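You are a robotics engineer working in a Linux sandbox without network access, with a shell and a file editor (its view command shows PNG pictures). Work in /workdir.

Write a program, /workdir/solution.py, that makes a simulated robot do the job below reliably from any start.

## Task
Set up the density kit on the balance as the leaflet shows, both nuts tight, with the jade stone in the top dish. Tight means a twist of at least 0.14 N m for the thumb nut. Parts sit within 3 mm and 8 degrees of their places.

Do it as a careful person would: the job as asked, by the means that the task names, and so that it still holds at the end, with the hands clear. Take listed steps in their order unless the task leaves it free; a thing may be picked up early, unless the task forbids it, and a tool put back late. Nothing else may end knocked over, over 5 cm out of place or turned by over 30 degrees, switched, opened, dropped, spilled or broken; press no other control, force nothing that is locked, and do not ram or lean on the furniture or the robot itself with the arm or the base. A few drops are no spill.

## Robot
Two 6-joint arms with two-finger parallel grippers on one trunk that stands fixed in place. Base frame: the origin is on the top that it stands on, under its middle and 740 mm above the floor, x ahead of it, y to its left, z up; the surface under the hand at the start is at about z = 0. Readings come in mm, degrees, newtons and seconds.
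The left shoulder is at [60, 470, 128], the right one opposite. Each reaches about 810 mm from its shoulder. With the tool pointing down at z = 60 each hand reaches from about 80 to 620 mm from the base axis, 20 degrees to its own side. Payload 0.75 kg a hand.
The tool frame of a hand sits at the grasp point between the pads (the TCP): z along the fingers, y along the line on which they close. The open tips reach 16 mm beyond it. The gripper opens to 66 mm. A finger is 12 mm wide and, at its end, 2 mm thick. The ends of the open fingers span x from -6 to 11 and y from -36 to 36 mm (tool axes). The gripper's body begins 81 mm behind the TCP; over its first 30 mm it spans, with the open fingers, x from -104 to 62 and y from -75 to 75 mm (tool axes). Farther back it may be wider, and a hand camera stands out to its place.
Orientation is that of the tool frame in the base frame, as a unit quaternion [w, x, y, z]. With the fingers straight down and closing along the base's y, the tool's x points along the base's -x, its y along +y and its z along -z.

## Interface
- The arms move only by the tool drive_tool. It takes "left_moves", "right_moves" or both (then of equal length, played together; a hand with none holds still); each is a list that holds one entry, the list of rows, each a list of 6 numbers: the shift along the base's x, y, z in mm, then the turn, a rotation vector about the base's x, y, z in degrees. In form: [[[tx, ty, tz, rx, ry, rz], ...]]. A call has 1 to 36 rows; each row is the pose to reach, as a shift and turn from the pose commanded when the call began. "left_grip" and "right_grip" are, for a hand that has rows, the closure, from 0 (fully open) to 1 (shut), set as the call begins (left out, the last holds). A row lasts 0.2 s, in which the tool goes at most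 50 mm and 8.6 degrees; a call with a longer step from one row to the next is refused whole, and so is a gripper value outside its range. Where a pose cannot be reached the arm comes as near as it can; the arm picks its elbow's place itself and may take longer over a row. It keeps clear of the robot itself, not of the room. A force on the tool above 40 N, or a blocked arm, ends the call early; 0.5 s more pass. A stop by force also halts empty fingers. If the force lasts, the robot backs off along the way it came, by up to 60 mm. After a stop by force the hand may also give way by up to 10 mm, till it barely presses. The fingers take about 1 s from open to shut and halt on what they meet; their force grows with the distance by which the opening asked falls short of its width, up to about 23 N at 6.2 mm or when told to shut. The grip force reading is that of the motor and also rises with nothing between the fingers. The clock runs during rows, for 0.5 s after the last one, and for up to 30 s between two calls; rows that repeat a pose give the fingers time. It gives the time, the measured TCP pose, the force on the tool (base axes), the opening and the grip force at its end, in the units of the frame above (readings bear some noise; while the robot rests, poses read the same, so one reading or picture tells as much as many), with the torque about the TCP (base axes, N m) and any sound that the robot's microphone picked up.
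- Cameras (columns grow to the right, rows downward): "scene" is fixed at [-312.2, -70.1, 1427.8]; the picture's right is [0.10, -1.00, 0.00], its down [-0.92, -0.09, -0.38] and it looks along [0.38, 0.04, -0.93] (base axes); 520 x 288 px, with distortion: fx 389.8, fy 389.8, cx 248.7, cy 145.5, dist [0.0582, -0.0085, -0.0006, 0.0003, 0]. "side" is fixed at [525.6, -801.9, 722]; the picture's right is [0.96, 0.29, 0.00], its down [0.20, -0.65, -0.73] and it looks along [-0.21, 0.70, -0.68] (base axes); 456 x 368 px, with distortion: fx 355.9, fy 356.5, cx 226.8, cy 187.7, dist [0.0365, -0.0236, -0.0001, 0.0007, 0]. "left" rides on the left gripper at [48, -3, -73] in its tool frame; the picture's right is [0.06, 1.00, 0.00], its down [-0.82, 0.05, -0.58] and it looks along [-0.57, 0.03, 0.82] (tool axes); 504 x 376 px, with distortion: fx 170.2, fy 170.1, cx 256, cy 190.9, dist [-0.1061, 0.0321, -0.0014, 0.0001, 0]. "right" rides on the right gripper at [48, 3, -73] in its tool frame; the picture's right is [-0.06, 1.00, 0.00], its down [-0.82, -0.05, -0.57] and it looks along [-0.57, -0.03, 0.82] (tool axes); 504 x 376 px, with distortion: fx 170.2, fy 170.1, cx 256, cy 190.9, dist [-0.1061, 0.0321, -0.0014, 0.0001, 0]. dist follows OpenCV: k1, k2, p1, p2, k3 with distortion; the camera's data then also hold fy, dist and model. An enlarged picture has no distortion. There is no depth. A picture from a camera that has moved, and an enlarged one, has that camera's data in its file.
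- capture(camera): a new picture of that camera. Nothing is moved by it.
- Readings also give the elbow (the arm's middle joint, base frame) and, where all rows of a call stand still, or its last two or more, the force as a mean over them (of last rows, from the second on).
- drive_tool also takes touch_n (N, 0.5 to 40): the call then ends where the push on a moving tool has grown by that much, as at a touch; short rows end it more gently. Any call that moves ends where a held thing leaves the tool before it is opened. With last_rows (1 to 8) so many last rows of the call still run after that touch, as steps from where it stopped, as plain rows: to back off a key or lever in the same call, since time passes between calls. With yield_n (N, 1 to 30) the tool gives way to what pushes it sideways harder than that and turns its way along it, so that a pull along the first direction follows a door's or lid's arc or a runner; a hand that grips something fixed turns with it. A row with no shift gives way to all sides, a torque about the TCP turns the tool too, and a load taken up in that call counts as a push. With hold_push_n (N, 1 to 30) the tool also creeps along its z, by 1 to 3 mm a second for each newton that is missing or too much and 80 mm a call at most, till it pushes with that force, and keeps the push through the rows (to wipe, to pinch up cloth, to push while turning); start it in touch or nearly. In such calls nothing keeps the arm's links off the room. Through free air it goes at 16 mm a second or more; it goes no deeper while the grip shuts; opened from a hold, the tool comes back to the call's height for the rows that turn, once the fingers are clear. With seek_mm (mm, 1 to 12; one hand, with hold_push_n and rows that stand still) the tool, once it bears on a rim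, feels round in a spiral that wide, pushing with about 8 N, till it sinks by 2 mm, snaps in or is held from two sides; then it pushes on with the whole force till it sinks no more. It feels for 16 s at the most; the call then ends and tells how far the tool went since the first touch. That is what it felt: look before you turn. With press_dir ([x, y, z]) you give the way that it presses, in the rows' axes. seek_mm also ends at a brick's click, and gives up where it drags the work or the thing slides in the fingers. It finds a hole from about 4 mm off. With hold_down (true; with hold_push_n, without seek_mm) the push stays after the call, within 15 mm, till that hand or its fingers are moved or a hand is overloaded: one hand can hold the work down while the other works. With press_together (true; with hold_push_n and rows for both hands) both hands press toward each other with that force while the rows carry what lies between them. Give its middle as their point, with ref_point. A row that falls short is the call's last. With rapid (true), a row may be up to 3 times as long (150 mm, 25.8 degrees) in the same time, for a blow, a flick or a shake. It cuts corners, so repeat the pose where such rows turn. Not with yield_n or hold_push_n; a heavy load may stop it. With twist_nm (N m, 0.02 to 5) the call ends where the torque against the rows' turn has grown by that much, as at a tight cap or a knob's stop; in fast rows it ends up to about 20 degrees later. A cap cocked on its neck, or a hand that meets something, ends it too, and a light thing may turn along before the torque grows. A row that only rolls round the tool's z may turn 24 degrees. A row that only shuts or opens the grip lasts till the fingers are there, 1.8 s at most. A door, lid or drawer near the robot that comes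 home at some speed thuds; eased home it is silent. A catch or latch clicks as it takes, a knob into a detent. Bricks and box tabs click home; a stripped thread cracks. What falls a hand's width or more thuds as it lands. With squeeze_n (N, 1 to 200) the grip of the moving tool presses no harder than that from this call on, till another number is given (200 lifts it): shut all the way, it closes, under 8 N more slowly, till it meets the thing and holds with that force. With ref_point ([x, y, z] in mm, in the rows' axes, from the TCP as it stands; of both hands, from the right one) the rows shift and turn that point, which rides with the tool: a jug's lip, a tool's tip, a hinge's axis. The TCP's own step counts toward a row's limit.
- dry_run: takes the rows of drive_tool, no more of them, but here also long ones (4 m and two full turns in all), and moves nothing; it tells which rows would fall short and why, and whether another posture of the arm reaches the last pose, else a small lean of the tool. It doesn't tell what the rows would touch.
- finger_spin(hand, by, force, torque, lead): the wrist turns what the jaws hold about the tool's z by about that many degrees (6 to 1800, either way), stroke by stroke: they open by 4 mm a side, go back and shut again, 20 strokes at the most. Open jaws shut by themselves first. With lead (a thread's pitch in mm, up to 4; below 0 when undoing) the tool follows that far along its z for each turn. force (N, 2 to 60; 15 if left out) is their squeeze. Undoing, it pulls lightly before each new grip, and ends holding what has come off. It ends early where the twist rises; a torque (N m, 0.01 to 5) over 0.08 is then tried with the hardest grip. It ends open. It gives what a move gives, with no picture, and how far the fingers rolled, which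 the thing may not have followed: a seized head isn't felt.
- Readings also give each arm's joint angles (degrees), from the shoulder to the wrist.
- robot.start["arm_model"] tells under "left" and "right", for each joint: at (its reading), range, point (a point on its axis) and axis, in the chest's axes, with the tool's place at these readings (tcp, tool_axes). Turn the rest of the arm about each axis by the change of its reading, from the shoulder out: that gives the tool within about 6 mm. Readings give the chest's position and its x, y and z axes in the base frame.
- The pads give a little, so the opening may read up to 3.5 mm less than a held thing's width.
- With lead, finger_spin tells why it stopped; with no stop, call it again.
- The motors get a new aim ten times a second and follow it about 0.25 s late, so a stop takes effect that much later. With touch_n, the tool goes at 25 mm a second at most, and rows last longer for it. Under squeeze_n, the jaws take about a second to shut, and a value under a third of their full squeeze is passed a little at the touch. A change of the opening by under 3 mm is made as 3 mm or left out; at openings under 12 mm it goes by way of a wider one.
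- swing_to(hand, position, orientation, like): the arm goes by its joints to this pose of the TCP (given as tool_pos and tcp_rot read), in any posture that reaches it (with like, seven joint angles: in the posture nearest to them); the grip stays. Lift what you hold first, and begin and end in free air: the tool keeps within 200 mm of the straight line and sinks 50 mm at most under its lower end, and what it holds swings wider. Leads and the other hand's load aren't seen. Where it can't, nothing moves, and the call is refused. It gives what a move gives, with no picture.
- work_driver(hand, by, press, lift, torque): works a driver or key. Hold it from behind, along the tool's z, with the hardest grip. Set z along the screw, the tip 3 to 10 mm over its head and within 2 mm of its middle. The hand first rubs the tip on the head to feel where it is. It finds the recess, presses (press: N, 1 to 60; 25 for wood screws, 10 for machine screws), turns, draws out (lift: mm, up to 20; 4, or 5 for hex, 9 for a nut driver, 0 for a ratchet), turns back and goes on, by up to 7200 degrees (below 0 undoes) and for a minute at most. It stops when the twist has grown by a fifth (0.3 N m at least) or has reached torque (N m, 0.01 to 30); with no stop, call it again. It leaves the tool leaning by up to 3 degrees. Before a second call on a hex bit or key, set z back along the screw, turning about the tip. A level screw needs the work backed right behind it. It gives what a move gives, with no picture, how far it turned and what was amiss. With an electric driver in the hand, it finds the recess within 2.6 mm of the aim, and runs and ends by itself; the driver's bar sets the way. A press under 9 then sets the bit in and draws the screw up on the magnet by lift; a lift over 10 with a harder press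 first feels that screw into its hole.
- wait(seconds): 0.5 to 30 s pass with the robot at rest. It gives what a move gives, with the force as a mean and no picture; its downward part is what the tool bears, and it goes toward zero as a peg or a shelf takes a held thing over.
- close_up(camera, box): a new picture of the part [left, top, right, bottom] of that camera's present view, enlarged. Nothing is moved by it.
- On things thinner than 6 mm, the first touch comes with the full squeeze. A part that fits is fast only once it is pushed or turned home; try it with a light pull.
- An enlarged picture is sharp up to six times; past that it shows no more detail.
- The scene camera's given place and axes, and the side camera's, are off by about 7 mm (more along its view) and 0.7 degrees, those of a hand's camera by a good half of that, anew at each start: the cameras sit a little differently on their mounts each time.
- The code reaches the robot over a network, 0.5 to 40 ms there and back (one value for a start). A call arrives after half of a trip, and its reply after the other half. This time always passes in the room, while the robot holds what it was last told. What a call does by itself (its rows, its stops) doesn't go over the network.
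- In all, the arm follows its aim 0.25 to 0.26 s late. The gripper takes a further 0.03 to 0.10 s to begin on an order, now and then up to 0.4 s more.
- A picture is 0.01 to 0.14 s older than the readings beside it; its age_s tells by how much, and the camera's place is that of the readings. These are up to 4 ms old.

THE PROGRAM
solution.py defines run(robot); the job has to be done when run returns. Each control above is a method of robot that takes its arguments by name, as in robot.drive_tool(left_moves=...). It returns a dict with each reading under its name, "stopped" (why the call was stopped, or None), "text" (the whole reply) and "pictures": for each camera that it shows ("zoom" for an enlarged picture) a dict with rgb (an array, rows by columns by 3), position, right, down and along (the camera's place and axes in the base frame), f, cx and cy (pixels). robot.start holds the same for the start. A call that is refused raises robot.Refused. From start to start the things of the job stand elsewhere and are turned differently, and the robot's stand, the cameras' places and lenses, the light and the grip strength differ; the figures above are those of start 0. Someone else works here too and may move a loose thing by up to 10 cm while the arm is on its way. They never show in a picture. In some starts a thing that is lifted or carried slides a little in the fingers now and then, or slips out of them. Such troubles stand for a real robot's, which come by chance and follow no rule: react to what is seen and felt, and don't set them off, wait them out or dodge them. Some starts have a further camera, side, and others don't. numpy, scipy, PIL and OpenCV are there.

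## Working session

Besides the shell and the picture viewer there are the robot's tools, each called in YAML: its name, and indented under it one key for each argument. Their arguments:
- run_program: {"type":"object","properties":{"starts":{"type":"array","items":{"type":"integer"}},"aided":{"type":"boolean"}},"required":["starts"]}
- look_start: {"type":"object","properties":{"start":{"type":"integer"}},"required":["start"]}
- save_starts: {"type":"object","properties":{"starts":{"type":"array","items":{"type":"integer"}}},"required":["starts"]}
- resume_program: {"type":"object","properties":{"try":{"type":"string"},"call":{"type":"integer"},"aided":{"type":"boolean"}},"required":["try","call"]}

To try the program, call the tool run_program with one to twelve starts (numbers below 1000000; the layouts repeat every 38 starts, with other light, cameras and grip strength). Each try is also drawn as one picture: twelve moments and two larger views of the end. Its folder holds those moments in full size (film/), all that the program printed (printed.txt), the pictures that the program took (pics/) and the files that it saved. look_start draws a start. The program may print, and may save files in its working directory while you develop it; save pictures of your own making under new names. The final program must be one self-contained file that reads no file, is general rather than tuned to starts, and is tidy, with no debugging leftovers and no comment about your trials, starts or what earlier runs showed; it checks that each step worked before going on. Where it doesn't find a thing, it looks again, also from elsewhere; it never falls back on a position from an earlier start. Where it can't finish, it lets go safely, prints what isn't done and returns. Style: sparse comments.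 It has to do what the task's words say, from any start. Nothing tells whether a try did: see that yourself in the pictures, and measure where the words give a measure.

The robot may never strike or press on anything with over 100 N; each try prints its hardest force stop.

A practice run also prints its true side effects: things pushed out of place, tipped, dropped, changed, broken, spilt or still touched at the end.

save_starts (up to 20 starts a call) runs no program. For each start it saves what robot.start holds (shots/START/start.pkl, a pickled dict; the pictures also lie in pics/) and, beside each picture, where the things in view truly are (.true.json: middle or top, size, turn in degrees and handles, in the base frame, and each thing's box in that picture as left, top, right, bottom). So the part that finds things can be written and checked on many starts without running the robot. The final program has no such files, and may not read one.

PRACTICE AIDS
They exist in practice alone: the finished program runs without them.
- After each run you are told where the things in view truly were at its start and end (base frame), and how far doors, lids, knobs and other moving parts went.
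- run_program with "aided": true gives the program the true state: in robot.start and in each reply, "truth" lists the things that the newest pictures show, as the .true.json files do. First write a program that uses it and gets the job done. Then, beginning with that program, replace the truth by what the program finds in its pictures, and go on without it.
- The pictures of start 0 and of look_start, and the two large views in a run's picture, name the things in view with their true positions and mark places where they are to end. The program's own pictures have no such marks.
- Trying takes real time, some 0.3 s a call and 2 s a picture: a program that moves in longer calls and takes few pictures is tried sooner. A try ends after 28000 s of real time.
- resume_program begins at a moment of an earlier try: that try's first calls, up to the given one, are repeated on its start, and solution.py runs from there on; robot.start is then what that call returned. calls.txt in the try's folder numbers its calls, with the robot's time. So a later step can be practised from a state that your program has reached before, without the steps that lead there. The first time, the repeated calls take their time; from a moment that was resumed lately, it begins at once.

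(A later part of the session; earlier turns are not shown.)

run_program:
  starts: [38,39,40,43,44,45,48,49,50,52,54,56]

```text
start 38: the program ran to its end; ended at 1280 s after 679 calls; force stops 0; side effects: none; picture: runs/033_start38/film.png
truly, at the start (base frame, mm): density balance middle [303.0, -76.0, 32.0], turned -91.0 degrees; dust collar middle [458.0, -443.0, 5.0], turned -161.0 degrees; weighing frame middle [388.0, 173.0, 76.0], turned -85.0 degrees; counterweight middle [460.0, 54.0, 6.0], turned 24.0 degrees; counterweight middle [240.0, -228.0, 6.0], turned 78.0 degrees; beaker bridge middle [202.0, 98.0, 28.0], turned -74.0 degrees; small beaker middle [141.0, -131.0, 35.0], turned 71.0 degrees; thermometer post middle [325.0, -274.0, 5.0], turned 103.0 degrees; thermometer middle [435.0, -305.0, 102.0], turned -90.0 degrees; cross bar middle [378.0, 348.0, 5.0], turned -73.0 degrees; basket hanger middle [435.0, -362.0, 86.0], turned -90.0 degrees; weighing dish middle [133.0, -240.0, 9.0], turned -168.0 degrees; jade stone middle [487.0, 8.0, 7.0], turned -113.0 degrees; thumb nut middle [282.0, -344.0, 7.0], turned -141.0 degrees; thumb nut middle [472.0, -141.0, 7.0], turned -135.0 degrees; leaflet middle [619.0, -50.0, 133.0], turned -90.0 degrees
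truly, at the end (base frame, mm): density balance middle [303.0, -76.0, 32.0], turned -91.0 degrees; dust collar middle [323.0, -76.0, 47.0], turned -117.0 degrees; weighing frame middle [323.0, -76.0, 129.0], turned -92.0 degrees; counterweight middle [325.0, 3.0, 71.0], turned 21.0 degrees; counterweight middle [320.0, -155.0, 71.0], turned 67.0 degrees; beaker bridge middle [324.0, -76.0, 64.0], turned -90.0 degrees; small beaker middle [324.0, -75.0, 110.0], turned 41.0 degrees; thermometer post middle [294.0, -76.0, 114.0], turned -90.0 degrees; thermometer middle [306.0, -76.0, 127.0], turned -75.0 degrees; cross bar middle [323.0, -76.0, 187.0], turned -92.0 degrees; basket hanger middle [323.0, -76.0, 149.0], turned -47.0 degrees; weighing dish middle [322.0, -76.0, 210.0], turned -140.0 degrees; jade stone middle [323.0, -74.0, 220.0], turned -132.0 degrees; thumb nut middle [325.0, -26.0, 198.0], turned -66.0 degrees; thumb nut middle [322.0, -126.0, 198.0], turned -28.0 degrees; parts holder middle [441.0, -309.0, 64.0], turned -89.0 degrees
left [] clock 1279.8

start 39: the program ran to its end; ended at 1428 s after 1038 calls; force stops 0; side effects: none; picture: runs/033_start39/film.png
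truly, at the start (base frame, mm): density balance middle [237.0, -28.0, 32.0], turned 89.0 degrees; dust collar middle [394.0, -88.0, 5.0], turned 26.0 degrees; weighing frame middle [439.0, 178.0, 76.0], turned -98.0 degrees; counterweight middle [133.0, -179.0, 6.0], turned 95.0 degrees; counterweight middle [207.0, -345.0, 6.0], turned -108.0 degrees; beaker bridge middle [324.0, 266.0, 28.0], turned 19.0 degrees; small beaker middle [125.0, 241.0, 35.0], turned 116.0 degrees; thermometer post middle [298.0, -256.0, 5.0], turned 5.0 degrees; thermometer middle [425.0, -239.0, 102.0], turned -93.0 degrees; cross bar middle [248.0, 425.0, 5.0], turned -178.0 degrees; basket hanger middle [422.0, -296.0, 86.0], turned -93.0 degrees; weighing dish middle [444.0, -377.0, 9.0], turned 98.0 degrees; jade stone middle [175.0, 158.0, 7.0], turned 119.0 degrees; thumb nut middle [199.0, -479.0, 7.0], turned -54.0 degrees; thumb nut middle [264.0, -330.0, 7.0], turned -43.0 degrees; parts holder middle [431.0, -245.0, 64.0], turned -93.0 degrees
truly, at the end (base frame, mm): density balance middle [237.0, -28.0, 32.0], turned 89.0 degrees; dust collar middle [217.0, -29.0, 47.0], turned 57.0 degrees; weighing frame middle [217.0, -28.0, 129.0], turned -92.0 degrees; counterweight middle [221.0, 51.0, 71.0], turned 89.0 degrees; counterweight middle [214.0, -107.0, 71.0], turned 24.0 degrees; beaker bridge middle [217.0, -28.0, 64.0], turned 89.0 degrees; small beaker middle [217.0, -28.0, 110.0], turned 11.0 degrees; thermometer post middle [247.0, -29.0, 114.0], turned 91.0 degrees; thermometer middle [236.0, -30.0, 127.0], turned -14.0 degrees; cross bar middle [218.0, -29.0, 187.0], turned 87.0 degrees; basket hanger middle [217.0, -29.0, 149.0], turned -48.0 degrees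; weighing dish middle [217.0, -29.0, 210.0], turned 64.0 degrees; jade stone middle [217.0, -31.0, 220.0], turned 75.0 degrees; thumb nut middle [215.0, -78.0, 198.0], turned 139.0 degrees; thumb nut middle [219.0, 22.0, 198.0], turned 20.0 degrees; parts holder middle [431.0, -245.0, 64.0], turned -93.0 degrees
Trouble: the collar is not where it was
left [] clock 1428.5

start 40: the program ran to its end; ended at 1435 s after 1000 calls; force stops 0; side effects: none; picture: runs/033_start40/film.png
truly, at the start (base frame, mm): density balance middle [301.0, -59.0, 32.0], turned -84.0 degrees; dust collar middle [142.0, -6.0, 5.0], turned -33.0 degrees; weighing frame middle [376.0, 155.0, 76.0], turned -65.0 degrees; counterweight middle [143.0, -325.0, 6.0], turned 123.0 degrees; counterweight middle [225.0, -359.0, 6.0], turned -179.0 degrees; beaker bridge middle [165.0, 333.0, 28.0], turned 163.0 degrees; small beaker middle [117.0, 92.0, 35.0], turned -175.0 degrees; thermometer post middle [466.0, -65.0, 5.0], turned 94.0 degrees; thermometer middle [357.0, -316.0, 102.0], turned -100.0 degrees; cross bar middle [239.0, 183.0, 5.0], turned 98.0 degrees; basket hanger middle [347.0, -372.0, 86.0], turned -100.0 degrees; weighing dish middle [188.0, -438.0, 9.0], turned 176.0 degrees; jade stone middle [254.0, 409.0, 7.0], turned -93.0 degrees; thumb nut middle [521.0, -351.0, 7.0], turned 59.0 degrees; thumb nut middle [433.0, -189.0, 7.0], turned -75.0 degrees; leaflet middle [625.0, -22.0, 133.0], turned -91.0 degrees
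truly, at the end (base frame, mm): density balance middle [301.0, -59.0, 32.0], turned -84.0 degrees; dust collar middle [321.0, -58.0, 47.0], turned -57.0 degrees; weighing frame middle [321.0, -57.0, 129.0], turned -86.0 degrees; counterweight middle [315.0, 22.0, 71.0], turned 140.0 degrees; counterweight middle [327.0, -136.0, 71.0], turned -24.0 degrees; beaker bridge middle [321.0, -57.0, 64.0], turned 96.0 degrees; small beaker middle [321.0, -56.0, 110.0], turned 146.0 degrees; thermometer post middle [292.0, -60.0, 114.0], turned -84.0 degrees; thermometer middle [304.0, -58.0, 127.0], turned -84.0 degrees; cross bar middle [321.0, -57.0, 187.0], turned 94.0 degrees; basket hanger middle [321.0, -56.0, 149.0], turned -42.0 degrees; weighing dish middle [321.0, -56.0, 210.0], turned 0.0 degrees; jade stone middle [321.0, -55.0, 220.0], turned -61.0 degrees; thumb nut middle [325.0, -107.0, 198.0], turned -131.0 degrees; thumb nut middle [317.0, -7.0, 198.0], turned -19.0 degrees; parts holder middle [362.0, -322.0, 64.0], turned -100.0 degrees
Trouble: the nut is not where it was
left [] clock 1434.7

start 43: the program ran to its end; ended at 932 s after 926 calls; force stops 0; side effects: none; picture: runs/033_start43/film.png
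truly, at the start (base frame, mm): density balance middle [284.0, -59.0, 32.0], turned 17.0 degrees; dust collar middle [119.0, -329.0, 5.0], turned 25.0 degrees; weighing frame middle [474.0, 112.0, 76.0], turned -102.0 degrees; counterweight middle [455.0, -81.0, 6.0], turned -131.0 degrees; counterweight middle [328.0, -487.0, 6.0], turned -120.0 degrees; beaker bridge middle [292.0, 124.0, 28.0], turned -104.0 degrees; small beaker middle [196.0, 252.0, 35.0], turned -156.0 degrees; thermometer post middle [485.0, -380.0, 5.0], turned 91.0 degrees; thermometer middle [382.0, -281.0, 102.0], turned -82.0 degrees; cross bar middle [368.0, 373.0, 5.0], turned -126.0 degrees; basket hanger middle [391.0, -338.0, 86.0], turned -82.0 degrees; weighing dish middle [311.0, -266.0, 9.0], turned 92.0 degrees; jade stone middle [160.0, 96.0, 7.0], turned -47.0 degrees; thumb nut middle [117.0, -215.0, 7.0], turned 172.0 degrees; thumb nut middle [210.0, -289.0, 7.0], turned 49.0 degrees; parts holder middle [389.0, -285.0, 64.0], turned -82.0 degrees
truly, at the end (base frame, mm): density balance middle [284.0, -59.0, 32.0], turned 17.0 degrees; dust collar middle [278.0, -39.0, 47.0], turned 28.0 degrees; weighing frame middle [278.0, -40.0, 129.0], turned -163.0 degrees; counterweight middle [202.0, -63.0, 71.0], turned 156.0 degrees; counterweight middle [354.0, -17.0, 71.0], turned -88.0 degrees; beaker bridge middle [278.0, -39.0, 64.0], turned -163.0 degrees; small beaker middle [278.0, -39.0, 110.0], turned 147.0 degrees; thermometer post middle [485.0, -380.0, 5.0], turned 91.0 degrees; thermometer middle [382.0, -281.0, 102.0], turned -82.0 degrees; cross bar middle [368.0, 373.0, 5.0], turned -126.0 degrees; basket hanger middle [391.0, -338.0, 86.0], turned -82.0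 degrees; weighing dish middle [311.0, -266.0, 9.0], turned 92.0 degrees; jade stone middle [160.0, 96.0, 7.0], turned -47.0 degrees; thumb nut middle [117.0, -215.0, 7.0], turned 172.0 degrees; thumb nut middle [210.0, -289.0, 7.0], turned 49.0 degrees; parts holder middle [389.0, -285.0, 64.0], turned -82.0 degrees
Trouble: the beaker is not in its place
Trouble: no grip brings the beaker to its place
Trouble: no grip brings the beaker to its place
Trouble: no grip brings the beaker to its place
Trouble: no grip brings the beaker to its place
Trouble: the beaker is not where it was
Trouble: the beaker is not where it was
left [5, 6, 7, 8, 9, 10, 11, 12, 13] clock 931.6

start 44: the program ran to its end; ended at 1469 s after 807 calls; force stops 0; side effects: none; picture: runs/033_start44/film.png
truly, at the start (base frame, mm): density balance middle [315.0, -7.0, 32.0], turned 98.0 degrees; dust collar middle [324.0, -217.0, 5.0], turned 148.0 degrees; weighing frame middle [410.0, 245.0, 76.0], turned -90.0 degrees; counterweight middle [334.0, -422.0, 6.0], turned 168.0 degrees; counterweight middle [76.0, -170.0, 6.0], turned 159.0 degrees; beaker bridge middle [339.0, 207.0, 28.0], turned -179.0 degrees; small beaker middle [231.0, 198.0, 35.0], turned -30.0 degrees; thermometer post middle [351.0, -312.0, 5.0], turned 26.0 degrees; thermometer middle [417.0, -238.0, 102.0], turned -88.0 degrees; cross bar middle [128.0, 225.0, 5.0], turned -111.0 degrees; basket hanger middle [419.0, -295.0, 86.0], turned -88.0 degrees; weighing dish middle [208.0, -196.0, 9.0], turned -13.0 degrees; jade stone middle [272.0, 304.0, 7.0], turned 15.0 degrees; thumb nut middle [528.0, -218.0, 7.0], turned -1.0 degrees; thumb nut middle [172.0, -368.0, 7.0], turned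 12.0 degrees; parts holder middle [423.0, -243.0, 64.0], turned -88.0 degrees
truly, at the end (base frame, mm): density balance middle [315.0, -7.0, 32.0], turned 98.0 degrees; dust collar middle [296.0, -9.0, 47.0], turned 170.0 degrees; weighing frame middle [295.0, -10.0, 129.0], turned -84.0 degrees; counterweight middle [303.0, -88.0, 71.0], turned 160.0 degrees; counterweight middle [287.0, 69.0, 71.0], turned -177.0 degrees; beaker bridge middle [295.0, -9.0, 64.0], turned -82.0 degrees; small beaker middle [296.0, -9.0, 110.0], turned -82.0 degrees; thermometer post middle [325.0, -5.0, 114.0], turned 96.0 degrees; thermometer middle [314.0, -5.0, 127.0], turned -84.0 degrees; cross bar middle [295.0, -10.0, 187.0], turned 97.0 degrees; basket hanger middle [296.0, -10.0, 149.0], turned -55.0 degrees; weighing dish middle [296.0, -9.0, 210.0], turned -52.0 degrees; jade stone middle [296.0, -11.0, 220.0], turned -53.0 degrees; thumb nut middle [290.0, 40.0, 198.0], turned -71.0 degrees; thumb nut middle [301.0, -59.0, 198.0], turned 139.0 degrees; parts holder middle [423.0, -242.0, 64.0], turned -88.0 degrees
Trouble: the bridge is not where it was
left [] clock 1468.7

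start 45: the program ran to its end; ended at 1444 s after 872 calls; force stops 0; side effects: none; picture: runs/033_start45/film.png
truly, at the start (base frame, mm): density balance middle [342.0, -63.0, 32.0], turned -105.0 degrees; dust collar middle [153.0, 10.0, 5.0], turned -88.0 degrees; weighing frame middle [393.0, 187.0, 76.0], turned -92.0 degrees; counterweight middle [490.0, -113.0, 6.0], turned 27.0 degrees; counterweight middle [193.0, -432.0, 6.0], turned -108.0 degrees; beaker bridge middle [239.0, 246.0, 28.0], turned 94.0 degrees; small beaker middle [407.0, 379.0, 35.0], turned 3.0 degrees; thermometer post middle [374.0, -467.0, 5.0], turned 93.0 degrees; thermometer middle [339.0, -291.0, 102.0], turned -102.0 degrees; cross bar middle [335.0, 250.0, 5.0], turned -90.0 degrees; basket hanger middle [327.0, -347.0, 86.0], turned -102.0 degrees; weighing dish middle [261.0, -325.0, 9.0], turned 177.0 degrees; jade stone middle [477.0, 212.0, 7.0], turned 97.0 degrees; thumb nut middle [167.0, -248.0, 7.0], turned 109.0 degrees; thumb nut middle [204.0, -323.0, 7.0], turned -66.0 degrees; parts holder middle [344.0, -297.0, 64.0], turned -102.0 degrees
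truly, at the end (base frame, mm): density balance middle [342.0, -63.0, 32.0], turned -105.0 degrees; dust collar middle [362.0, -69.0, 47.0], turned -103.0 degrees; weighing frame middle [362.0, -68.0, 129.0], turned -107.0 degrees; counterweight middle [384.0, 8.0, 71.0], turned 26.0 degrees; counterweight middle [339.0, -144.0, 71.0], turned 177.0 degrees; beaker bridge middle [362.0, -69.0, 64.0], turned 75.0 degrees; small beaker middle [362.0, -70.0, 110.0], turned -12.0 degrees; thermometer post middle [333.0, -61.0, 114.0], turned -105.0 degrees; thermometer middle [345.0, -64.0, 127.0], turned -119.0 degrees; cross bar middle [362.0, -69.0, 187.0], turned 73.0 degrees; basket hanger middle [363.0, -69.0, 149.0], turned -63.0 degrees; weighing dish middle [363.0, -69.0, 210.0], turned -80.0 degrees; jade stone middle [360.0, -67.0, 220.0], turned -22.0 degrees; thumb nut middle [347.0, -116.0, 198.0], turned -145.0 degrees; thumb nut middle [376.0, -21.0, 198.0], turned 44.0 degrees; parts holder middle [344.0, -297.0, 64.0], turned -102.0 degrees
left [] clock 1443.7

start 48: the program ran to its end; ended at 1516 s after 978 calls; force stops 0; side effects: none; picture: runs/033_start48/film.png
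truly, at the start (base frame, mm): density balance middle [181.0, -73.0, 32.0], turned 176.0 degrees; dust collar middle [53.0, 103.0, 5.0], turned 149.0 degrees; weighing frame middle [332.0, 231.0, 76.0], turned -90.0 degrees; counterweight middle [268.0, -271.0, 6.0], turned 67.0 degrees; counterweight middle [414.0, -135.0, 6.0], turned -46.0 degrees; beaker bridge middle [215.0, 149.0, 28.0], turned -84.0 degrees; small beaker middle [447.0, 302.0, 35.0], turned 151.0 degrees; thermometer post middle [369.0, -343.0, 5.0], turned 59.0 degrees; thermometer middle [337.0, -193.0, 102.0], turned -88.0 degrees; cross bar middle [237.0, 299.0, 5.0], turned -84.0 degrees; basket hanger middle [339.0, -250.0, 86.0], turned -88.0 degrees; weighing dish middle [152.0, -293.0, 9.0], turned -155.0 degrees; jade stone middle [102.0, 212.0, 7.0], turned 29.0 degrees; thumb nut middle [387.0, 34.0, 7.0], turned -22.0 degrees; thumb nut middle [94.0, -319.0, 7.0], turned 92.0 degrees; parts holder middle [343.0, -198.0, 64.0], turned -88.0 degrees
truly, at the end (base frame, mm): density balance middle [181.0, -73.0, 32.0], turned 176.0 degrees; weighing frame middle [180.0, -93.0, 129.0], turned 174.0 degrees; counterweight middle [101.0, -85.0, 71.0], turned 134.0 degrees; counterweight middle [259.0, -101.0, 71.0], turned -126.0 degrees; beaker bridge middle [180.0, -93.0, 64.0], turned 176.0 degrees; small beaker middle [179.0, -93.0, 110.0], turned 86.0 degrees; thermometer post middle [182.0, -63.0, 114.0], turned 176.0 degrees; thermometer middle [181.0, -75.0, 127.0], turned -49.0 degrees; cross bar middle [180.0, -92.0, 187.0], turned 174.0 degrees; basket hanger middle [180.0, -93.0, 149.0], turned -51.0 degrees; weighing dish middle [180.0, -93.0, 210.0], turned -117.0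 degrees; jade stone middle [182.0, -94.0, 220.0], turned -22.0 degrees; thumb nut middle [230.0, -98.0, 198.0], turned 93.0 degrees; thumb nut middle [130.0, -87.0, 198.0], turned 117.0 degrees; parts holder middle [342.0, -198.0, 64.0], turned -88.0 degrees
Trouble: no grip brings the post to its place
Trouble: the left hand does not see the post
Trouble: the post had to be put down
left [] clock 1516.3

start 49: the program ran to its end; ended at 1559 s after 916 calls; force stops 0; side effects: none; picture: runs/033_start49/film.png
truly, at the start (base frame, mm): density balance middle [330.0, 40.0, 32.0], turned -166.0 degrees; dust collar middle [287.0, -384.0, 5.0], turned 96.0 degrees; weighing frame middle [401.0, 281.0, 76.0], turned -86.0 degrees; counterweight middle [482.0, -43.0, 6.0], turned -45.0 degrees; counterweight middle [520.0, -224.0, 6.0], turned 125.0 degrees; beaker bridge middle [311.0, 254.0, 28.0], turned 174.0 degrees; small beaker middle [147.0, 196.0, 35.0], turned -165.0 degrees; thermometer post middle [151.0, -274.0, 5.0], turned -96.0 degrees; thermometer middle [403.0, -229.0, 102.0], turned -84.0 degrees; cross bar middle [392.0, 443.0, 5.0], turned -177.0 degrees; basket hanger middle [409.0, -286.0, 86.0], turned -84.0 degrees; weighing dish middle [62.0, -58.0, 9.0], turned 0.0 degrees; jade stone middle [230.0, 266.0, 7.0], turned 4.0 degrees; thumb nut middle [285.0, -260.0, 7.0], turned -147.0 degrees; thumb nut middle [115.0, -182.0, 7.0], turned 180.0 degrees; parts holder middle [410.0, -233.0, 64.0], turned -84.0 degrees
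truly, at the end (base frame, mm): density balance middle [330.0, 40.0, 32.0], turned -166.0 degrees; dust collar middle [335.0, 21.0, 47.0], turned 125.0 degrees; weighing frame middle [335.0, 20.0, 129.0], turned -167.0 degrees; counterweight middle [257.0, 3.0, 71.0], turned -123.0 degrees; counterweight middle [412.0, 38.0, 71.0], turned -133.0 degrees; beaker bridge middle [334.0, 20.0, 64.0], turned -166.0 degrees; small beaker middle [335.0, 20.0, 110.0], turned -122.0 degrees; thermometer post middle [327.0, 49.0, 114.0], turned -166.0 degrees; thermometer middle [329.0, 38.0, 127.0], turned -16.0 degrees; cross bar middle [335.0, 21.0, 187.0], turned -167.0 degrees; basket hanger middle [335.0, 20.0, 149.0], turned -48.0 degrees; weighing dish middle [334.0, 20.0, 210.0], turned -91.0 degrees; jade stone middle [337.0, 21.0, 220.0], turned 32.0 degrees; thumb nut middle [383.0, 32.0, 198.0], turned -17.0 degrees; thumb nut middle [286.0, 9.0, 198.0], turned 164.0 degrees; parts holder middle [409.0, -233.0, 64.0], turned -84.0 degrees
left [] clock 1558.8

start 50: the program ran to its end; ended at 1416 s after 1224 calls; force stops 0; side effects: none; picture: runs/033_start50/film.png
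truly, at the start (base frame, mm): density balance middle [327.0, -23.0, 32.0], turned -89.0 degrees; dust collar middle [89.0, 22.0, 5.0], turned 94.0 degrees; weighing frame middle [410.0, 195.0, 76.0], turned -90.0 degrees; counterweight middle [482.0, -92.0, 6.0], turned -120.0 degrees; counterweight middle [247.0, -202.0, 6.0], turned -130.0 degrees; beaker bridge middle [48.0, 172.0, 28.0], turned 152.0 degrees; small beaker middle [333.0, 185.0, 35.0], turned -113.0 degrees; thermometer post middle [478.0, -153.0, 5.0], turned -98.0 degrees; thermometer middle [424.0, -292.0, 102.0], turned -66.0 degrees; cross bar middle [202.0, 273.0, 5.0], turned 162.0 degrees; basket hanger middle [448.0, -344.0, 86.0], turned -66.0 degrees; weighing dish middle [224.0, -360.0, 9.0], turned -85.0 degrees; jade stone middle [481.0, 206.0, 7.0], turned -47.0 degrees; thumb nut middle [191.0, -126.0, 7.0], turned 41.0 degrees; thumb nut middle [325.0, -367.0, 7.0], turned -124.0 degrees; leaflet middle [621.0, -52.0, 133.0], turned -90.0 degrees
truly, at the end (base frame, mm): density balance middle [327.0, -23.0, 32.0], turned -89.0 degrees; dust collar middle [347.0, -22.0, 47.0], turned 155.0 degrees; weighing frame middle [347.0, -22.0, 129.0], turned -89.0 degrees; counterweight middle [349.0, -102.0, 71.0], turned 15.0 degrees; counterweight middle [344.0, 57.0, 71.0], turned -163.0 degrees; beaker bridge middle [347.0, -23.0, 64.0], turned 91.0 degrees; small beaker middle [347.0, -23.0, 110.0], turned 142.0 degrees; thermometer post middle [318.0, -23.0, 114.0], turned -89.0 degrees; thermometer middle [330.0, -22.0, 127.0], turned -59.0 degrees; cross bar middle [347.0, -23.0, 187.0], turned -89.0 degrees; basket hanger middle [448.0, -344.0, 86.0], turned -66.0 degrees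; weighing dish middle [224.0, -360.0, 9.0], turned -85.0 degrees; jade stone middle [481.0, 206.0, 7.0], turned -47.0 degrees; thumb nut middle [191.0, -126.0, 7.0], turned 41.0 degrees; thumb nut middle [325.0, -367.0, 7.0], turned -124.0 degrees; parts holder middle [432.0, -294.0, 64.0], turned -66.0 degrees
Trouble: the beaker is not in its place
Trouble: the beaker is not to be found
Trouble: the beaker is not to be found
Trouble: the beaker is not to be found
Trouble: the beaker is not to be found
Trouble: the beaker is not to be found
Trouble: no grip brings the beaker to its place
left [5, 9, 10, 11, 12, 13] clock 1416.5

start 52: the program ran to its end; ended at 1335 s after 722 calls; force stops 0; side effects: none; picture: runs/033_start52/film.png
truly, at the start (base frame, mm): density balance middle [281.0, -54.0, 32.0], turned -93.0 degrees; dust collar middle [245.0, -292.0, 5.0], turned -75.0 degrees; weighing frame middle [348.0, 192.0, 76.0], turned -106.0 degrees; counterweight middle [195.0, 106.0, 6.0], turned -128.0 degrees; counterweight middle [423.0, -43.0, 6.0], turned -57.0 degrees; beaker bridge middle [441.0, 116.0, 28.0], turned -179.0 degrees; small beaker middle [100.0, 217.0, 35.0], turned -168.0 degrees; thermometer post middle [446.0, -148.0, 5.0], turned 178.0 degrees; thermometer middle [413.0, -283.0, 102.0], turned -91.0 degrees; cross bar middle [360.0, 434.0, 5.0], turned -62.0 degrees; basket hanger middle [412.0, -340.0, 86.0], turned -91.0 degrees; weighing dish middle [247.0, -207.0, 9.0], turned -157.0 degrees; jade stone middle [171.0, 251.0, 7.0], turned -8.0 degrees; thumb nut middle [363.0, -411.0, 7.0], turned -145.0 degrees; thumb nut middle [336.0, -242.0, 7.0], turned -16.0 degrees; parts holder middle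 [419.0, -288.0, 64.0], turned -91.0 degrees
truly, at the end (base frame, mm): density balance middle [281.0, -54.0, 32.0], turned -93.0 degrees; dust collar middle [301.0, -56.0, 47.0], turned -48.0 degrees; weighing frame middle [301.0, -55.0, 129.0], turned -95.0 degrees; counterweight middle [309.0, 24.0, 71.0], turned -75.0 degrees; counterweight middle [294.0, -134.0, 71.0], turned -108.0 degrees; beaker bridge middle [302.0, -56.0, 64.0], turned -93.0 degrees; small beaker middle [301.0, -56.0, 110.0], turned -64.0 degrees; thermometer post middle [272.0, -54.0, 114.0], turned -93.0 degrees; thermometer middle [283.0, -54.0, 127.0], turned -94.0 degrees; cross bar middle [302.0, -55.0, 187.0], turned -95.0 degrees; basket hanger middle [302.0, -56.0, 149.0], turned -35.0 degrees; weighing dish middle [302.0, -56.0, 210.0], turned -117.0 degrees; jade stone middle [302.0, -54.0, 220.0], turned 33.0 degrees; thumb nut middle [306.0, -5.0, 198.0], turned -44.0 degrees; thumb nut middle [297.0, -105.0, 198.0], turned 117.0 degrees; parts holder middle [418.0, -288.0, 64.0], turned -91.0 degrees
left [] clock 1334.9

start 54: the program ran to its end; ended at 1383 s after 887 calls; force stops 0; side effects: none; picture: runs/033_start54/film.png
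truly, at the start (base frame, mm): density balance middle [186.0, -160.0, 32.0], turned 178.0 degrees; dust collar middle [388.0, -96.0, 5.0], turned 133.0 degrees; weighing frame middle [398.0, 98.0, 76.0], turned -84.0 degrees; counterweight middle [12.0, -225.0, 6.0], turned 33.0 degrees; counterweight middle [361.0, -159.0, 6.0], turned -164.0 degrees; beaker bridge middle [169.0, 8.0, 28.0], turned -102.0 degrees; small beaker middle [311.0, 50.0, 35.0], turned -124.0 degrees; thermometer post middle [521.0, -361.0, 17.0], turned 55.0 degrees; thermometer middle [380.0, -312.0, 102.0], turned -84.0 degrees; cross bar middle [182.0, 334.0, 5.0], turned -165.0 degrees; basket hanger middle [386.0, -369.0, 86.0], turned -84.0 degrees; weighing dish middle [347.0, -442.0, 9.0], turned -119.0 degrees; jade stone middle [146.0, 116.0, 7.0], turned -53.0 degrees; thumb nut middle [464.0, -417.0, 7.0], turned -11.0 degrees; thumb nut middle [237.0, -454.0, 7.0], turned 153.0 degrees; parts holder middle [387.0, -316.0, 64.0], turned -84.0 degrees
truly, at the end (base frame, mm): density balance middle [186.0, -160.0, 32.0], turned 178.0 degrees; dust collar middle [185.0, -180.0, 47.0], turned 147.0 degrees; weighing frame middle [185.0, -180.0, 129.0], turned 176.0 degrees; counterweight middle [106.0, -176.0, 71.0], turned 119.0 degrees; counterweight middle [264.0, -186.0, 71.0], turned 118.0 degrees; beaker bridge middle [185.0, -180.0, 64.0], turned 179.0 degrees; small beaker middle [184.0, -180.0, 110.0], turned -140.0 degrees; thermometer post middle [186.0, -151.0, 114.0], turned 179.0 degrees; thermometer middle [186.0, -162.0, 127.0], turned -16.0 degrees; cross bar middle [185.0, -180.0, 187.0], turned -4.0 degrees; basket hanger middle [185.0, -179.0, 149.0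], turned -33.0 degrees; weighing dish middle [185.0, -179.0, 211.0], turned -139.0 degrees; jade stone middle [186.0, -177.0, 220.0], turned -58.0 degrees; thumb nut middle [235.0, -184.0, 198.0], turned 140.0 degrees; thumb nut middle [135.0, -177.0, 198.0], turned -12.0 degrees; parts holder middle [387.0, -316.0, 64.0], turned -84.0 degrees
left [] clock 1383.0

start 56: the program ran to its end; ended at 1470 s after 926 calls; force stops 0; side effects: none; picture: runs/033_start56/film.png
truly, at the start (base frame, mm): density balance middle [255.0, -100.0, 32.0], turned -90.0 degrees; dust collar middle [405.0, -164.0, 5.0], turned -166.0 degrees; weighing frame middle [360.0, 169.0, 76.0], turned -98.0 degrees; counterweight middle [117.0, -43.0, 6.0], turned -16.0 degrees; counterweight middle [360.0, -414.0, 6.0], turned -88.0 degrees; beaker bridge middle [266.0, 361.0, 28.0], turned -39.0 degrees; small beaker middle [121.0, 183.0, 35.0], turned -137.0 degrees; thermometer post middle [417.0, -37.0, 5.0], turned -1.0 degrees; thermometer middle [395.0, -295.0, 102.0], turned -85.0 degrees; cross bar middle [288.0, 120.0, 5.0], turned -91.0 degrees; basket hanger middle [400.0, -352.0, 86.0], turned -85.0 degrees; weighing dish middle [100.0, -343.0, 9.0], turned -5.0 degrees; jade stone middle [218.0, 182.0, 7.0], turned -129.0 degrees; thumb nut middle [195.0, -409.0, 7.0], turned -140.0 degrees; thumb nut middle [124.0, -289.0, 7.0], turned 119.0 degrees; leaflet middle [560.0, -93.0, 133.0], turned -89.0 degrees
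truly, at the end (base frame, mm): density balance middle [255.0, -100.0, 32.0], turned -90.0 degrees; dust collar middle [275.0, -100.0, 47.0], turned -107.0 degrees; weighing frame middle [275.0, -100.0, 129.0], turned -90.0 degrees; counterweight middle [274.0, -179.0, 71.0], turned -166.0 degrees; counterweight middle [275.0, -21.0, 71.0], turned 120.0 degrees; beaker bridge middle [275.0, -100.0, 64.0], turned -90.0 degrees; small beaker middle [275.0, -98.0, 110.0], turned -93.0 degrees; thermometer post middle [246.0, -99.0, 114.0], turned -90.0 degrees; thermometer middle [258.0, -100.0, 127.0], turned -91.0 degrees; cross bar middle [275.0, -99.0, 187.0], turned -91.0 degrees; basket hanger middle [276.0, -100.0, 149.0], turned -41.0 degrees; weighing dish middle [276.0, -100.0, 210.0], turned -41.0 degrees; jade stone middle [275.0, -101.0, 220.0], turned -122.0 degrees; thumb nut middle [275.0, -50.0, 198.0], turned 11.0 degrees; thumb nut middle [275.0, -150.0, 198.0], turned -148.0 degrees; parts holder middle [401.0, -300.0, 64.0], turned -85.0 degrees
Trouble: the right arm was stopped: stopped in row 19 (right hand): the held thing left the tool; the commanded pose is now the measured one
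left [] clock 1469.7
```

```bash
cd /workdir; for s in 43 50; do echo == $s; grep -n "TROUBLE\|=== STEP\|lose\|FOUND beaker" runs/033_start$s/log.txt | cut -c1-150 | tail -32; done
```

```text
== 43
201: 237   670 close_on [-0.19  0.46 -0.07 -0.   -0.1  -0.17]
202: 238   672 close_on> width 39.4
224: 253   733 === STEP (5, 'beaker') clock 326.1
231: 262   762 close_on [-0.65 -0.67 -0.07  0.1   0.18 -0.07]
232: 263   765 close_on> width 50.7
262: 278   829 lose beaker
263: 278   829 TROUBLE Trouble('the beaker is not in its place') confirm<mount<advance
265: 280   835 === STEP (5, 'beaker') clock 376.8
267: 280   835 lose beaker
276: 330   921   FOUND beaker left 0.57 [417. 618.  26.] yaw -180 lean 90
280: 334   940 lose beaker
281: 334   940 TROUBLE Trouble('no grip brings the beaker to its place') fetch<mount<advance
283: 334   940 === STEP (5, 'beaker') clock 431.9
301: 432  1087   FOUND beaker left 0.48 [212. 615.  26.] yaw 0 lean 90
305: 436  1110 lose beaker
306: 436  1110 TROUBLE Trouble('no grip brings the beaker to its place') fetch<mount<advance
308: 436  1110 === STEP (5, 'beaker') clock 520.7
326: 531  1263   FOUND beaker left 0.62 [369. 618.  26.] yaw -180 lean 90
330: 535  1282 lose beaker
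331: 535  1282 TROUBLE Trouble('no grip brings the beaker to its place') fetch<mount<advance
333: 535  1282 === STEP (5, 'beaker') clock 602.7
351: 635  1455   FOUND beaker left 0.64 [ 44. 612.  26.] yaw -180 lean 90
355: 639  1474 lose beaker
356: 639  1474 TROUBLE Trouble('no grip brings the beaker to its place') fetch<mount<advance
358: 639  1474 === STEP (5, 'beaker') clock 695.4
376: 742  1638   FOUND beaker right 0.49 [ -70. -378.   25.] yaw -90 lean 90
390: 772  1683 lose beaker
391: 772  1683 TROUBLE Trouble('the beaker is not where it was') still_there<pick<fetch<mount<advance
393: 774  1686 === STEP (5, 'beaker') clock 804.1
415: 890  1888   FOUND beaker right 0.48 [ -67. -379.   27.] yaw -90 lean 90
428: 923  1937 lose beaker
429: 923  1937 TROUBLE Trouble('the beaker is not where it was') still_there<pick<fetch<mount<advance
== 50
386: 446  1223 close_on> width 7.0
395: 462  1281 close_on [ 0.66 -0.56 -0.78 -0.1   0.37 -0.04]
396: 463  1283 close_on> width 7.0
500: 496  1480 === STEP (7, 'thermometer') clock 649.0
510: 505  1505 close_on [ 0.54 -0.33  0.18  0.13 -0.05  0.21]
511: 506  1508 close_on> width 8.6
593: 535  1663 === STEP (8, 'bar') clock 712.7
600: 545  1693 close_on [ 0.58  0.28 -0.03  0.02  0.22  0.15]
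601: 546  1695 close_on> width 31.2
682: 572  1814 === STEP (9, 'nut') clock 776.5
691: 573  1817 lose beaker
692: 573  1817 TROUBLE Trouble('the beaker is not in its place') confirm<check_again<advance
694: 575  1822 === STEP (5, 'beaker') clock 780.8
696: 575  1822 lose beaker
721: 689  2034 TROUBLE Trouble('the beaker is not to be found') mount<advance
723: 689  2034 === STEP (5, 'beaker') clock 893.1
725: 689  2034 lose beaker
750: 810  2255 TROUBLE Trouble('the beaker is not to be found') mount<advance
752: 810  2255 === STEP (5, 'beaker') clock 1008.0
754: 810  2255 lose beaker
779: 924  2464 TROUBLE Trouble('the beaker is not to be found') mount<advance
781: 924  2464 === STEP (5, 'beaker') clock 1121.4
783: 924  2464 lose beaker
808:1045  2677 TROUBLE Trouble('the beaker is not to be found') mount<advance
810:1045  2677 === STEP (5, 'beaker') clock 1238.0
812:1045  2678 lose beaker
837:1160  2889 TROUBLE Trouble('the beaker is not to be found') mount<advance
839:1160  2889 === STEP (5, 'beaker') clock 1349.4
841:1160  2889 lose beaker
854:1219  3002   FOUND beaker left 0.55 [313. 608.  26.] yaw 178 lean 90
858:1224  3013 lose beaker
859:1224  3013 TROUBLE Trouble('no grip brings the beaker to its place') fetch<mount<advance
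```

```bash
cd /workdir && sed -n 224,275p runs/033_start43/log.txt | cut -c1-150; echo; grep "fit beaker\|=== STEP" runs/033_start50/log.txt | awk '$1<580' | cut -c1-110 | tail -52
```

```text
 253   733 === STEP (5, 'beaker') clock 326.1
 254   746 pick left beaker tilt 5 q [-57. -11. 137.  -0.  49.   3.]
 257   753     fit beaker 0.51 n237 odd 0.8 [ 0.46 -0.29 -0.89 -0.06 -0.08  0.02]
 259   757     fit beaker 0.52 n409 odd 1.4 [ 0.47  0.65 -0.01  0.09 -0.04 -0.01]
 259   757 settle> True [-1.02  0.21 -0.12  0.25  0.41  0.18]
 261   760     fit beaker 0.56 n411 odd 1.2 [ 0.28  0.54 -0.06  0.09 -0.13 -0.01]
 262   762 settle> True [-0.3  -0.87  0.14  0.11  0.18  0.06]
 262   762 close_on [-0.65 -0.67 -0.07  0.1   0.18 -0.07]
 263   765 close_on> width 50.7
 265   770     fit beaker 0.62 n368 odd 0.2 [-0.24  0.18  0.13 -0.01  0.06  0.  ]
 265   770 insert left beaker q [-65.  43.  41.  -4.  92.  52.]
 267   785     fit balance 0.73 n271 odd 0.9 [ 0.16 -1.07  0.1  -0.14  0.05 -0.19]
 267   786     fit frame 0.64 n352 odd 0.9 [ 0.06  0.03  0.19  0.39 -0.19  0.  ]
 267   786     fit weight 0.55 n114 odd 0.5 [-0.35  0.12 -0.05  0.03  0.24 -0.02]
 267   786     fit bridge 0.59 n507 odd 0.7 [-0.2  -0.08 -0.35 -0.1   0.09 -0.03]
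 267   786     fit beaker 0.53 n265 odd 0.1 [-0.03  0.01 -0.09  0.04 -0.    0.  ]
 267   786 see_seat> miss [-0.24  1.06] h 29.8 yaw 0.0 tilt 0.4 sd [0.3 0.2 0.4] F [-2.6, 7.6, -1.5]
 268   789     fit balance 0.70 n240 odd 0.7 [-0.06 -0.15  0.28  0.06  0.02 -0.03]
 268   790     fit frame 0.65 n256 odd 1.1 [ 0.22 -0.16 -0.14 -0.12 -0.06  0.14]
 268   790     fit bridge 0.58 n973 odd 0.4 [-0.12 -0.08  0.03 -0.17  0.1  -0.01]
 268   790     fit beaker 0.61 n315 odd 0.8 [ 0.07  0.1   0.38  0.04 -0.1   0.  ]
 268   790 see_seat> miss [-0.16  1.06] h 29.9 yaw 0.0 tilt 0.5 sd [0.2 0.1 0.4] F [-2.6, 7.6, -1.5]
 271   803     fit balance 0.65 n104 odd 0.1 [ 0.01 -0.08  0.    0.05 -0.02 -0.03]
 271   803     fit frame 0.61 n202 odd 0.5 [ 0.34  0.17  0.13  0.07 -0.16 -0.03]
 271   804     fit bridge 0.59 n1045 odd 0.3 [ 0.06 -0.04 -0.08 -0.04  0.09  0.05]
 271   804     fit beaker 0.60 n323 odd 0.4 [-0.04  0.03  0.3   0.01 -0.01  0.  ]
 271   804 see_seat> miss [-0.56 -1.49] h 10.2 yaw 0.0 tilt 0.4 sd [0.2 0.1 0.4] F [6.1, -13.3, 2.3]
 273   812     fit balance 0.64 n101 odd 0.1 [-0.   -0.19  0.13  0.03  0.02  0.03]
 273   813     fit frame 0.64 n193 odd 0.4 [-0.17 -0.15 -0.06  0.12  0.11 -0.03]
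 273   814     fit bridge 0.57 n1040 odd 0.5 [ 0.13  0.07 -0.38 -0.05 -0.07  0.01]
 273   815     fit beaker 0.54 n327 odd 0.3 [-0.41 -0.01 -0.01 -0.01  0.29 -0.  ]
 273   815 see_seat> miss [-0.78  0.52] h 0.6 yaw 0.0 tilt 0.4 sd [0.2 0.1 0.4] F [6.1, -14.3, 2.4]
 278   828     fit balance 0.72 n250 odd 1.1 [ 0.25 -0.3   0.09 -0.    0.04 -0.22]
 278   829     fit frame 0.63 n428 odd 0.8 [ 0.07  0.06  0.72 -0.07 -0.08 -0.04]
 278   829     fit weight 0.54 n114 odd 0.4 [-0.16  0.1  -0.2   0.08  0.26 -0.01]
 278   829     fit bridge 0.61 n506 odd 1.1 [-0.08  0.07 -0.5  -0.07  0.02 -0.11]
 278   829 see_kit> frame [-0.15 -0.08 -0.33  0.17  0.09 -0.19]
 278   829     fit beaker 0.38 n206 odd 0.5 [-0.36  0.35  0.19 -0.1  -0.2   0.  ]
 278   829 lose beaker
 278   829 TROUBLE Trouble('the beaker is not in its place') confirm<mount<advance
 280   835 CHECKPOINT 5_280 call 280
 280   835 === STEP (5, 'beaker') clock 376.8
 280   835 look_at> None [285. -39. 110.] d165
 280   835 lose beaker
 283   844 look_at> left [270  60   5] d340
 289   850 searched left missing ['beaker']
 292   865 look_at> right [ 150 -120    5] d340
 296   869 searched right missing ['beaker']
 317   887 searched scene missing ['beaker']
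 319   897 look_at> right [ 450 -360    5] d340
 323   904 searched right missing ['beaker']
 326   918 look_at> left [420 450   5] d340

 338  1012 === STEP (5, 'beaker') clock 447.3
 361  1031     fit beaker 0.54 n212 odd 12.5 [ 1.28  4.18  0.82  0.28 -0.37 -0.05]
 363  1034     fit beaker 0.57 n382 odd 2.5 [ 0.54  0.67  0.23 -0.11 -0.26  0.03]
 365  1037     fit beaker 0.57 n385 odd 1.1 [ 0.28  0.46  0.26 -0.02 -0.06  0.01]
 369  1046     fit beaker 0.55 n343 odd 0.1 [-0.2   0.03  0.13 -0.08  0.03 -0.02]
 372  1063     fit beaker 0.62 n343 odd 0.0 [ 0.01  0.    0.   -0.03 -0.01 -0.  ]
 413  1104     fit beaker 0.60 n193 odd 0.5 [ 0.97 -2.17 -0.68  0.01 -0.01  0.  ]
 415  1107     fit beaker 0.66 n415 odd 0.3 [ 0.38 -0.08  0.21  0.01 -0.18 -0.  ]
 417  1110     fit beaker 0.67 n421 odd 0.3 [ 0.21  0.09  0.3  -0.05 -0.09  0.01]
 421  1121     fit beaker 0.69 n369 odd 0.1 [-0.25  0.05 -0.1   0.06  0.02 -0.1 ]
 423  1131     fit beaker 0.62 n274 odd 0.1 [-0.09 -0.05 -0.14 -0.01  0.07  0.03]
 424  1136     fit beaker 0.68 n309 odd 0.6 [ 0.09  0.03  0.33 -0.04 -0.11  0.01]
 427  1148     fit beaker 0.62 n318 odd 0.2 [-0.02  0.06  0.17 -0.01  0.01 -0.01]
 429  1157     fit beaker 0.57 n320 odd 0.1 [-0.09  0.02  0.11 -0.01  0.05 -0.  ]
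 431  1164     fit beaker 0.60 n319 odd 0.1 [-0.01  0.04  0.1   0.01 -0.03 -0.  ]
 436  1176     fit beaker 0.53 n213 odd 1.8 [-0.96  0.15  0.15 -0.04 -0.34 -0.  ]
 436  1176 === STEP (6, 'post') clock 538.8
 470  1315     fit beaker 0.44 n56 odd 1.0 [-0.19  0.09  0.66  0.14  0.14 -0.  ]
 471  1317     fit beaker 0.50 n93 odd 1.1 [-0.12  0.39  0.36  0.09  0.18  0.  ]
 474  1333     fit beaker 0.47 n45 odd 1.2 [-0.38  0.37  0.2   0.07  0.02 -0.  ]
 476  1347     fit beaker 0.50 n47 odd 0.8 [-0.29  0.28  0.14  0.05 -0.   -0.  ]
 478  1362     fit beaker 0.45 n49 odd 1.7 [-0.39  0.42  0.19  0.07 -0.04 -0.  ]
 480  1379     fit beaker 0.45 n48 odd 1.6 [-0.07  0.49  0.18 -0.02 -0.01  0.  ]
 483  1397     fit beaker 0.48 n46 odd 1.3 [-0.19  0.43  0.16 -0.04  0.01  0.  ]
 485  1415     fit beaker 0.50 n40 odd 0.3 [0.02 0.19 0.04 0.01 0.02 0.  ]
 487  1426     fit beaker 0.44 n42 odd 1.0 [-0.32 -0.11  0.04  0.04 -0.02 -0.  ]
 489  1443     fit beaker 0.45 n42 odd 0.6 [-0.28 -0.02  0.05  0.02 -0.01 -0.  ]
 491  1461     fit beaker 0.47 n42 odd 0.3 [-0.06  0.18  0.02 -0.02  0.04  0.  ]
 496  1480     fit beaker 0.40 n86 odd 0.6 [ 0.04 -0.05  0.38  0.02 -0.1  -0.  ]
 496  1480 === STEP (7, 'thermometer') clock 649.0
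 512  1532     fit beaker 0.44 n162 odd 1.0 [ 0.19 -0.24 -0.01  0.05  0.18  0.  ]
 513  1536     fit beaker 0.54 n347 odd 1.5 [ 0.08 -0.18  0.2  -0.07  0.24  0.  ]
 516  1550     fit beaker 0.57 n344 odd 0.4 [-0.11 -0.05 -0.07 -0.14 -0.01  0.  ]
 518  1559     fit beaker 0.57 n364 odd 0.2 [-0.06 -0.1   0.1  -0.02  0.01  0.  ]
 520  1570     fit beaker 0.55 n347 odd 0.6 [ 0.08 -0.07 -0.1  -0.15  0.09  0.  ]
 522  1583     fit beaker 0.57 n349 odd 0.1 [-0.01 -0.01  0.03 -0.07 -0.02  0.  ]
 524  1596     fit beaker 0.56 n343 odd 0.2 [ 0.04 -0.03 -0.2  -0.06 -0.05 -0.  ]
 530  1639     fit beaker 0.68 n212 odd 1.5 [ 0.28  0.18 -0.26 -0.15  0.04 -0.  ]
 535  1663     fit beaker 0.58 n207 odd 0.1 [ 0.09 -0.01 -0.07 -0.01 -0.01  0.  ]
 535  1663 === STEP (8, 'bar') clock 712.7
 550  1714     fit beaker 0.22 n45 odd 1.0 [ 0.34 -0.08 -0.12  0.02  0.11  0.02]
 551  1716     fit beaker 0.39 n62 odd 4.1 [ 0.67 -0.23 -0.08 -0.06  0.14  0.  ]
 554  1728     fit beaker 0.36 n48 odd 4.2 [ 0.72 -0.25  0.08  0.02  0.08 -0.  ]
 556  1736     fit beaker 0.34 n49 odd 4.4 [ 0.74 -0.23  0.06  0.01  0.09 -0.01]
 558  1746     fit beaker 0.33 n47 odd 4.2 [ 0.7  -0.24  0.03  0.01  0.1  -0.01]
 560  1756     fit beaker 0.33 n48 odd 3.7 [ 0.69 -0.21  0.09  0.01  0.08 -0.  ]
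 562  1768     fit beaker 0.33 n48 odd 3.4 [ 0.66 -0.21  0.06  0.    0.09 -0.  ]
 564  1777     fit beaker 0.33 n45 odd 4.1 [ 0.73 -0.24  0.08  0.    0.06 -0.  ]
 567  1787     fit beaker 0.27 n36 odd 3.0 [ 0.66 -0.16  0.11 -0.    0.03 -0.  ]
 572  1814 === STEP (9, 'nut') clock 776.5
 573  1817     fit beaker 0.17 n15 odd 0.2 [ 0.17 -0.04 -0.05 -0.    0.01 -0.  ]
 575  1822 === STEP (5, 'beaker') clock 780.8
```

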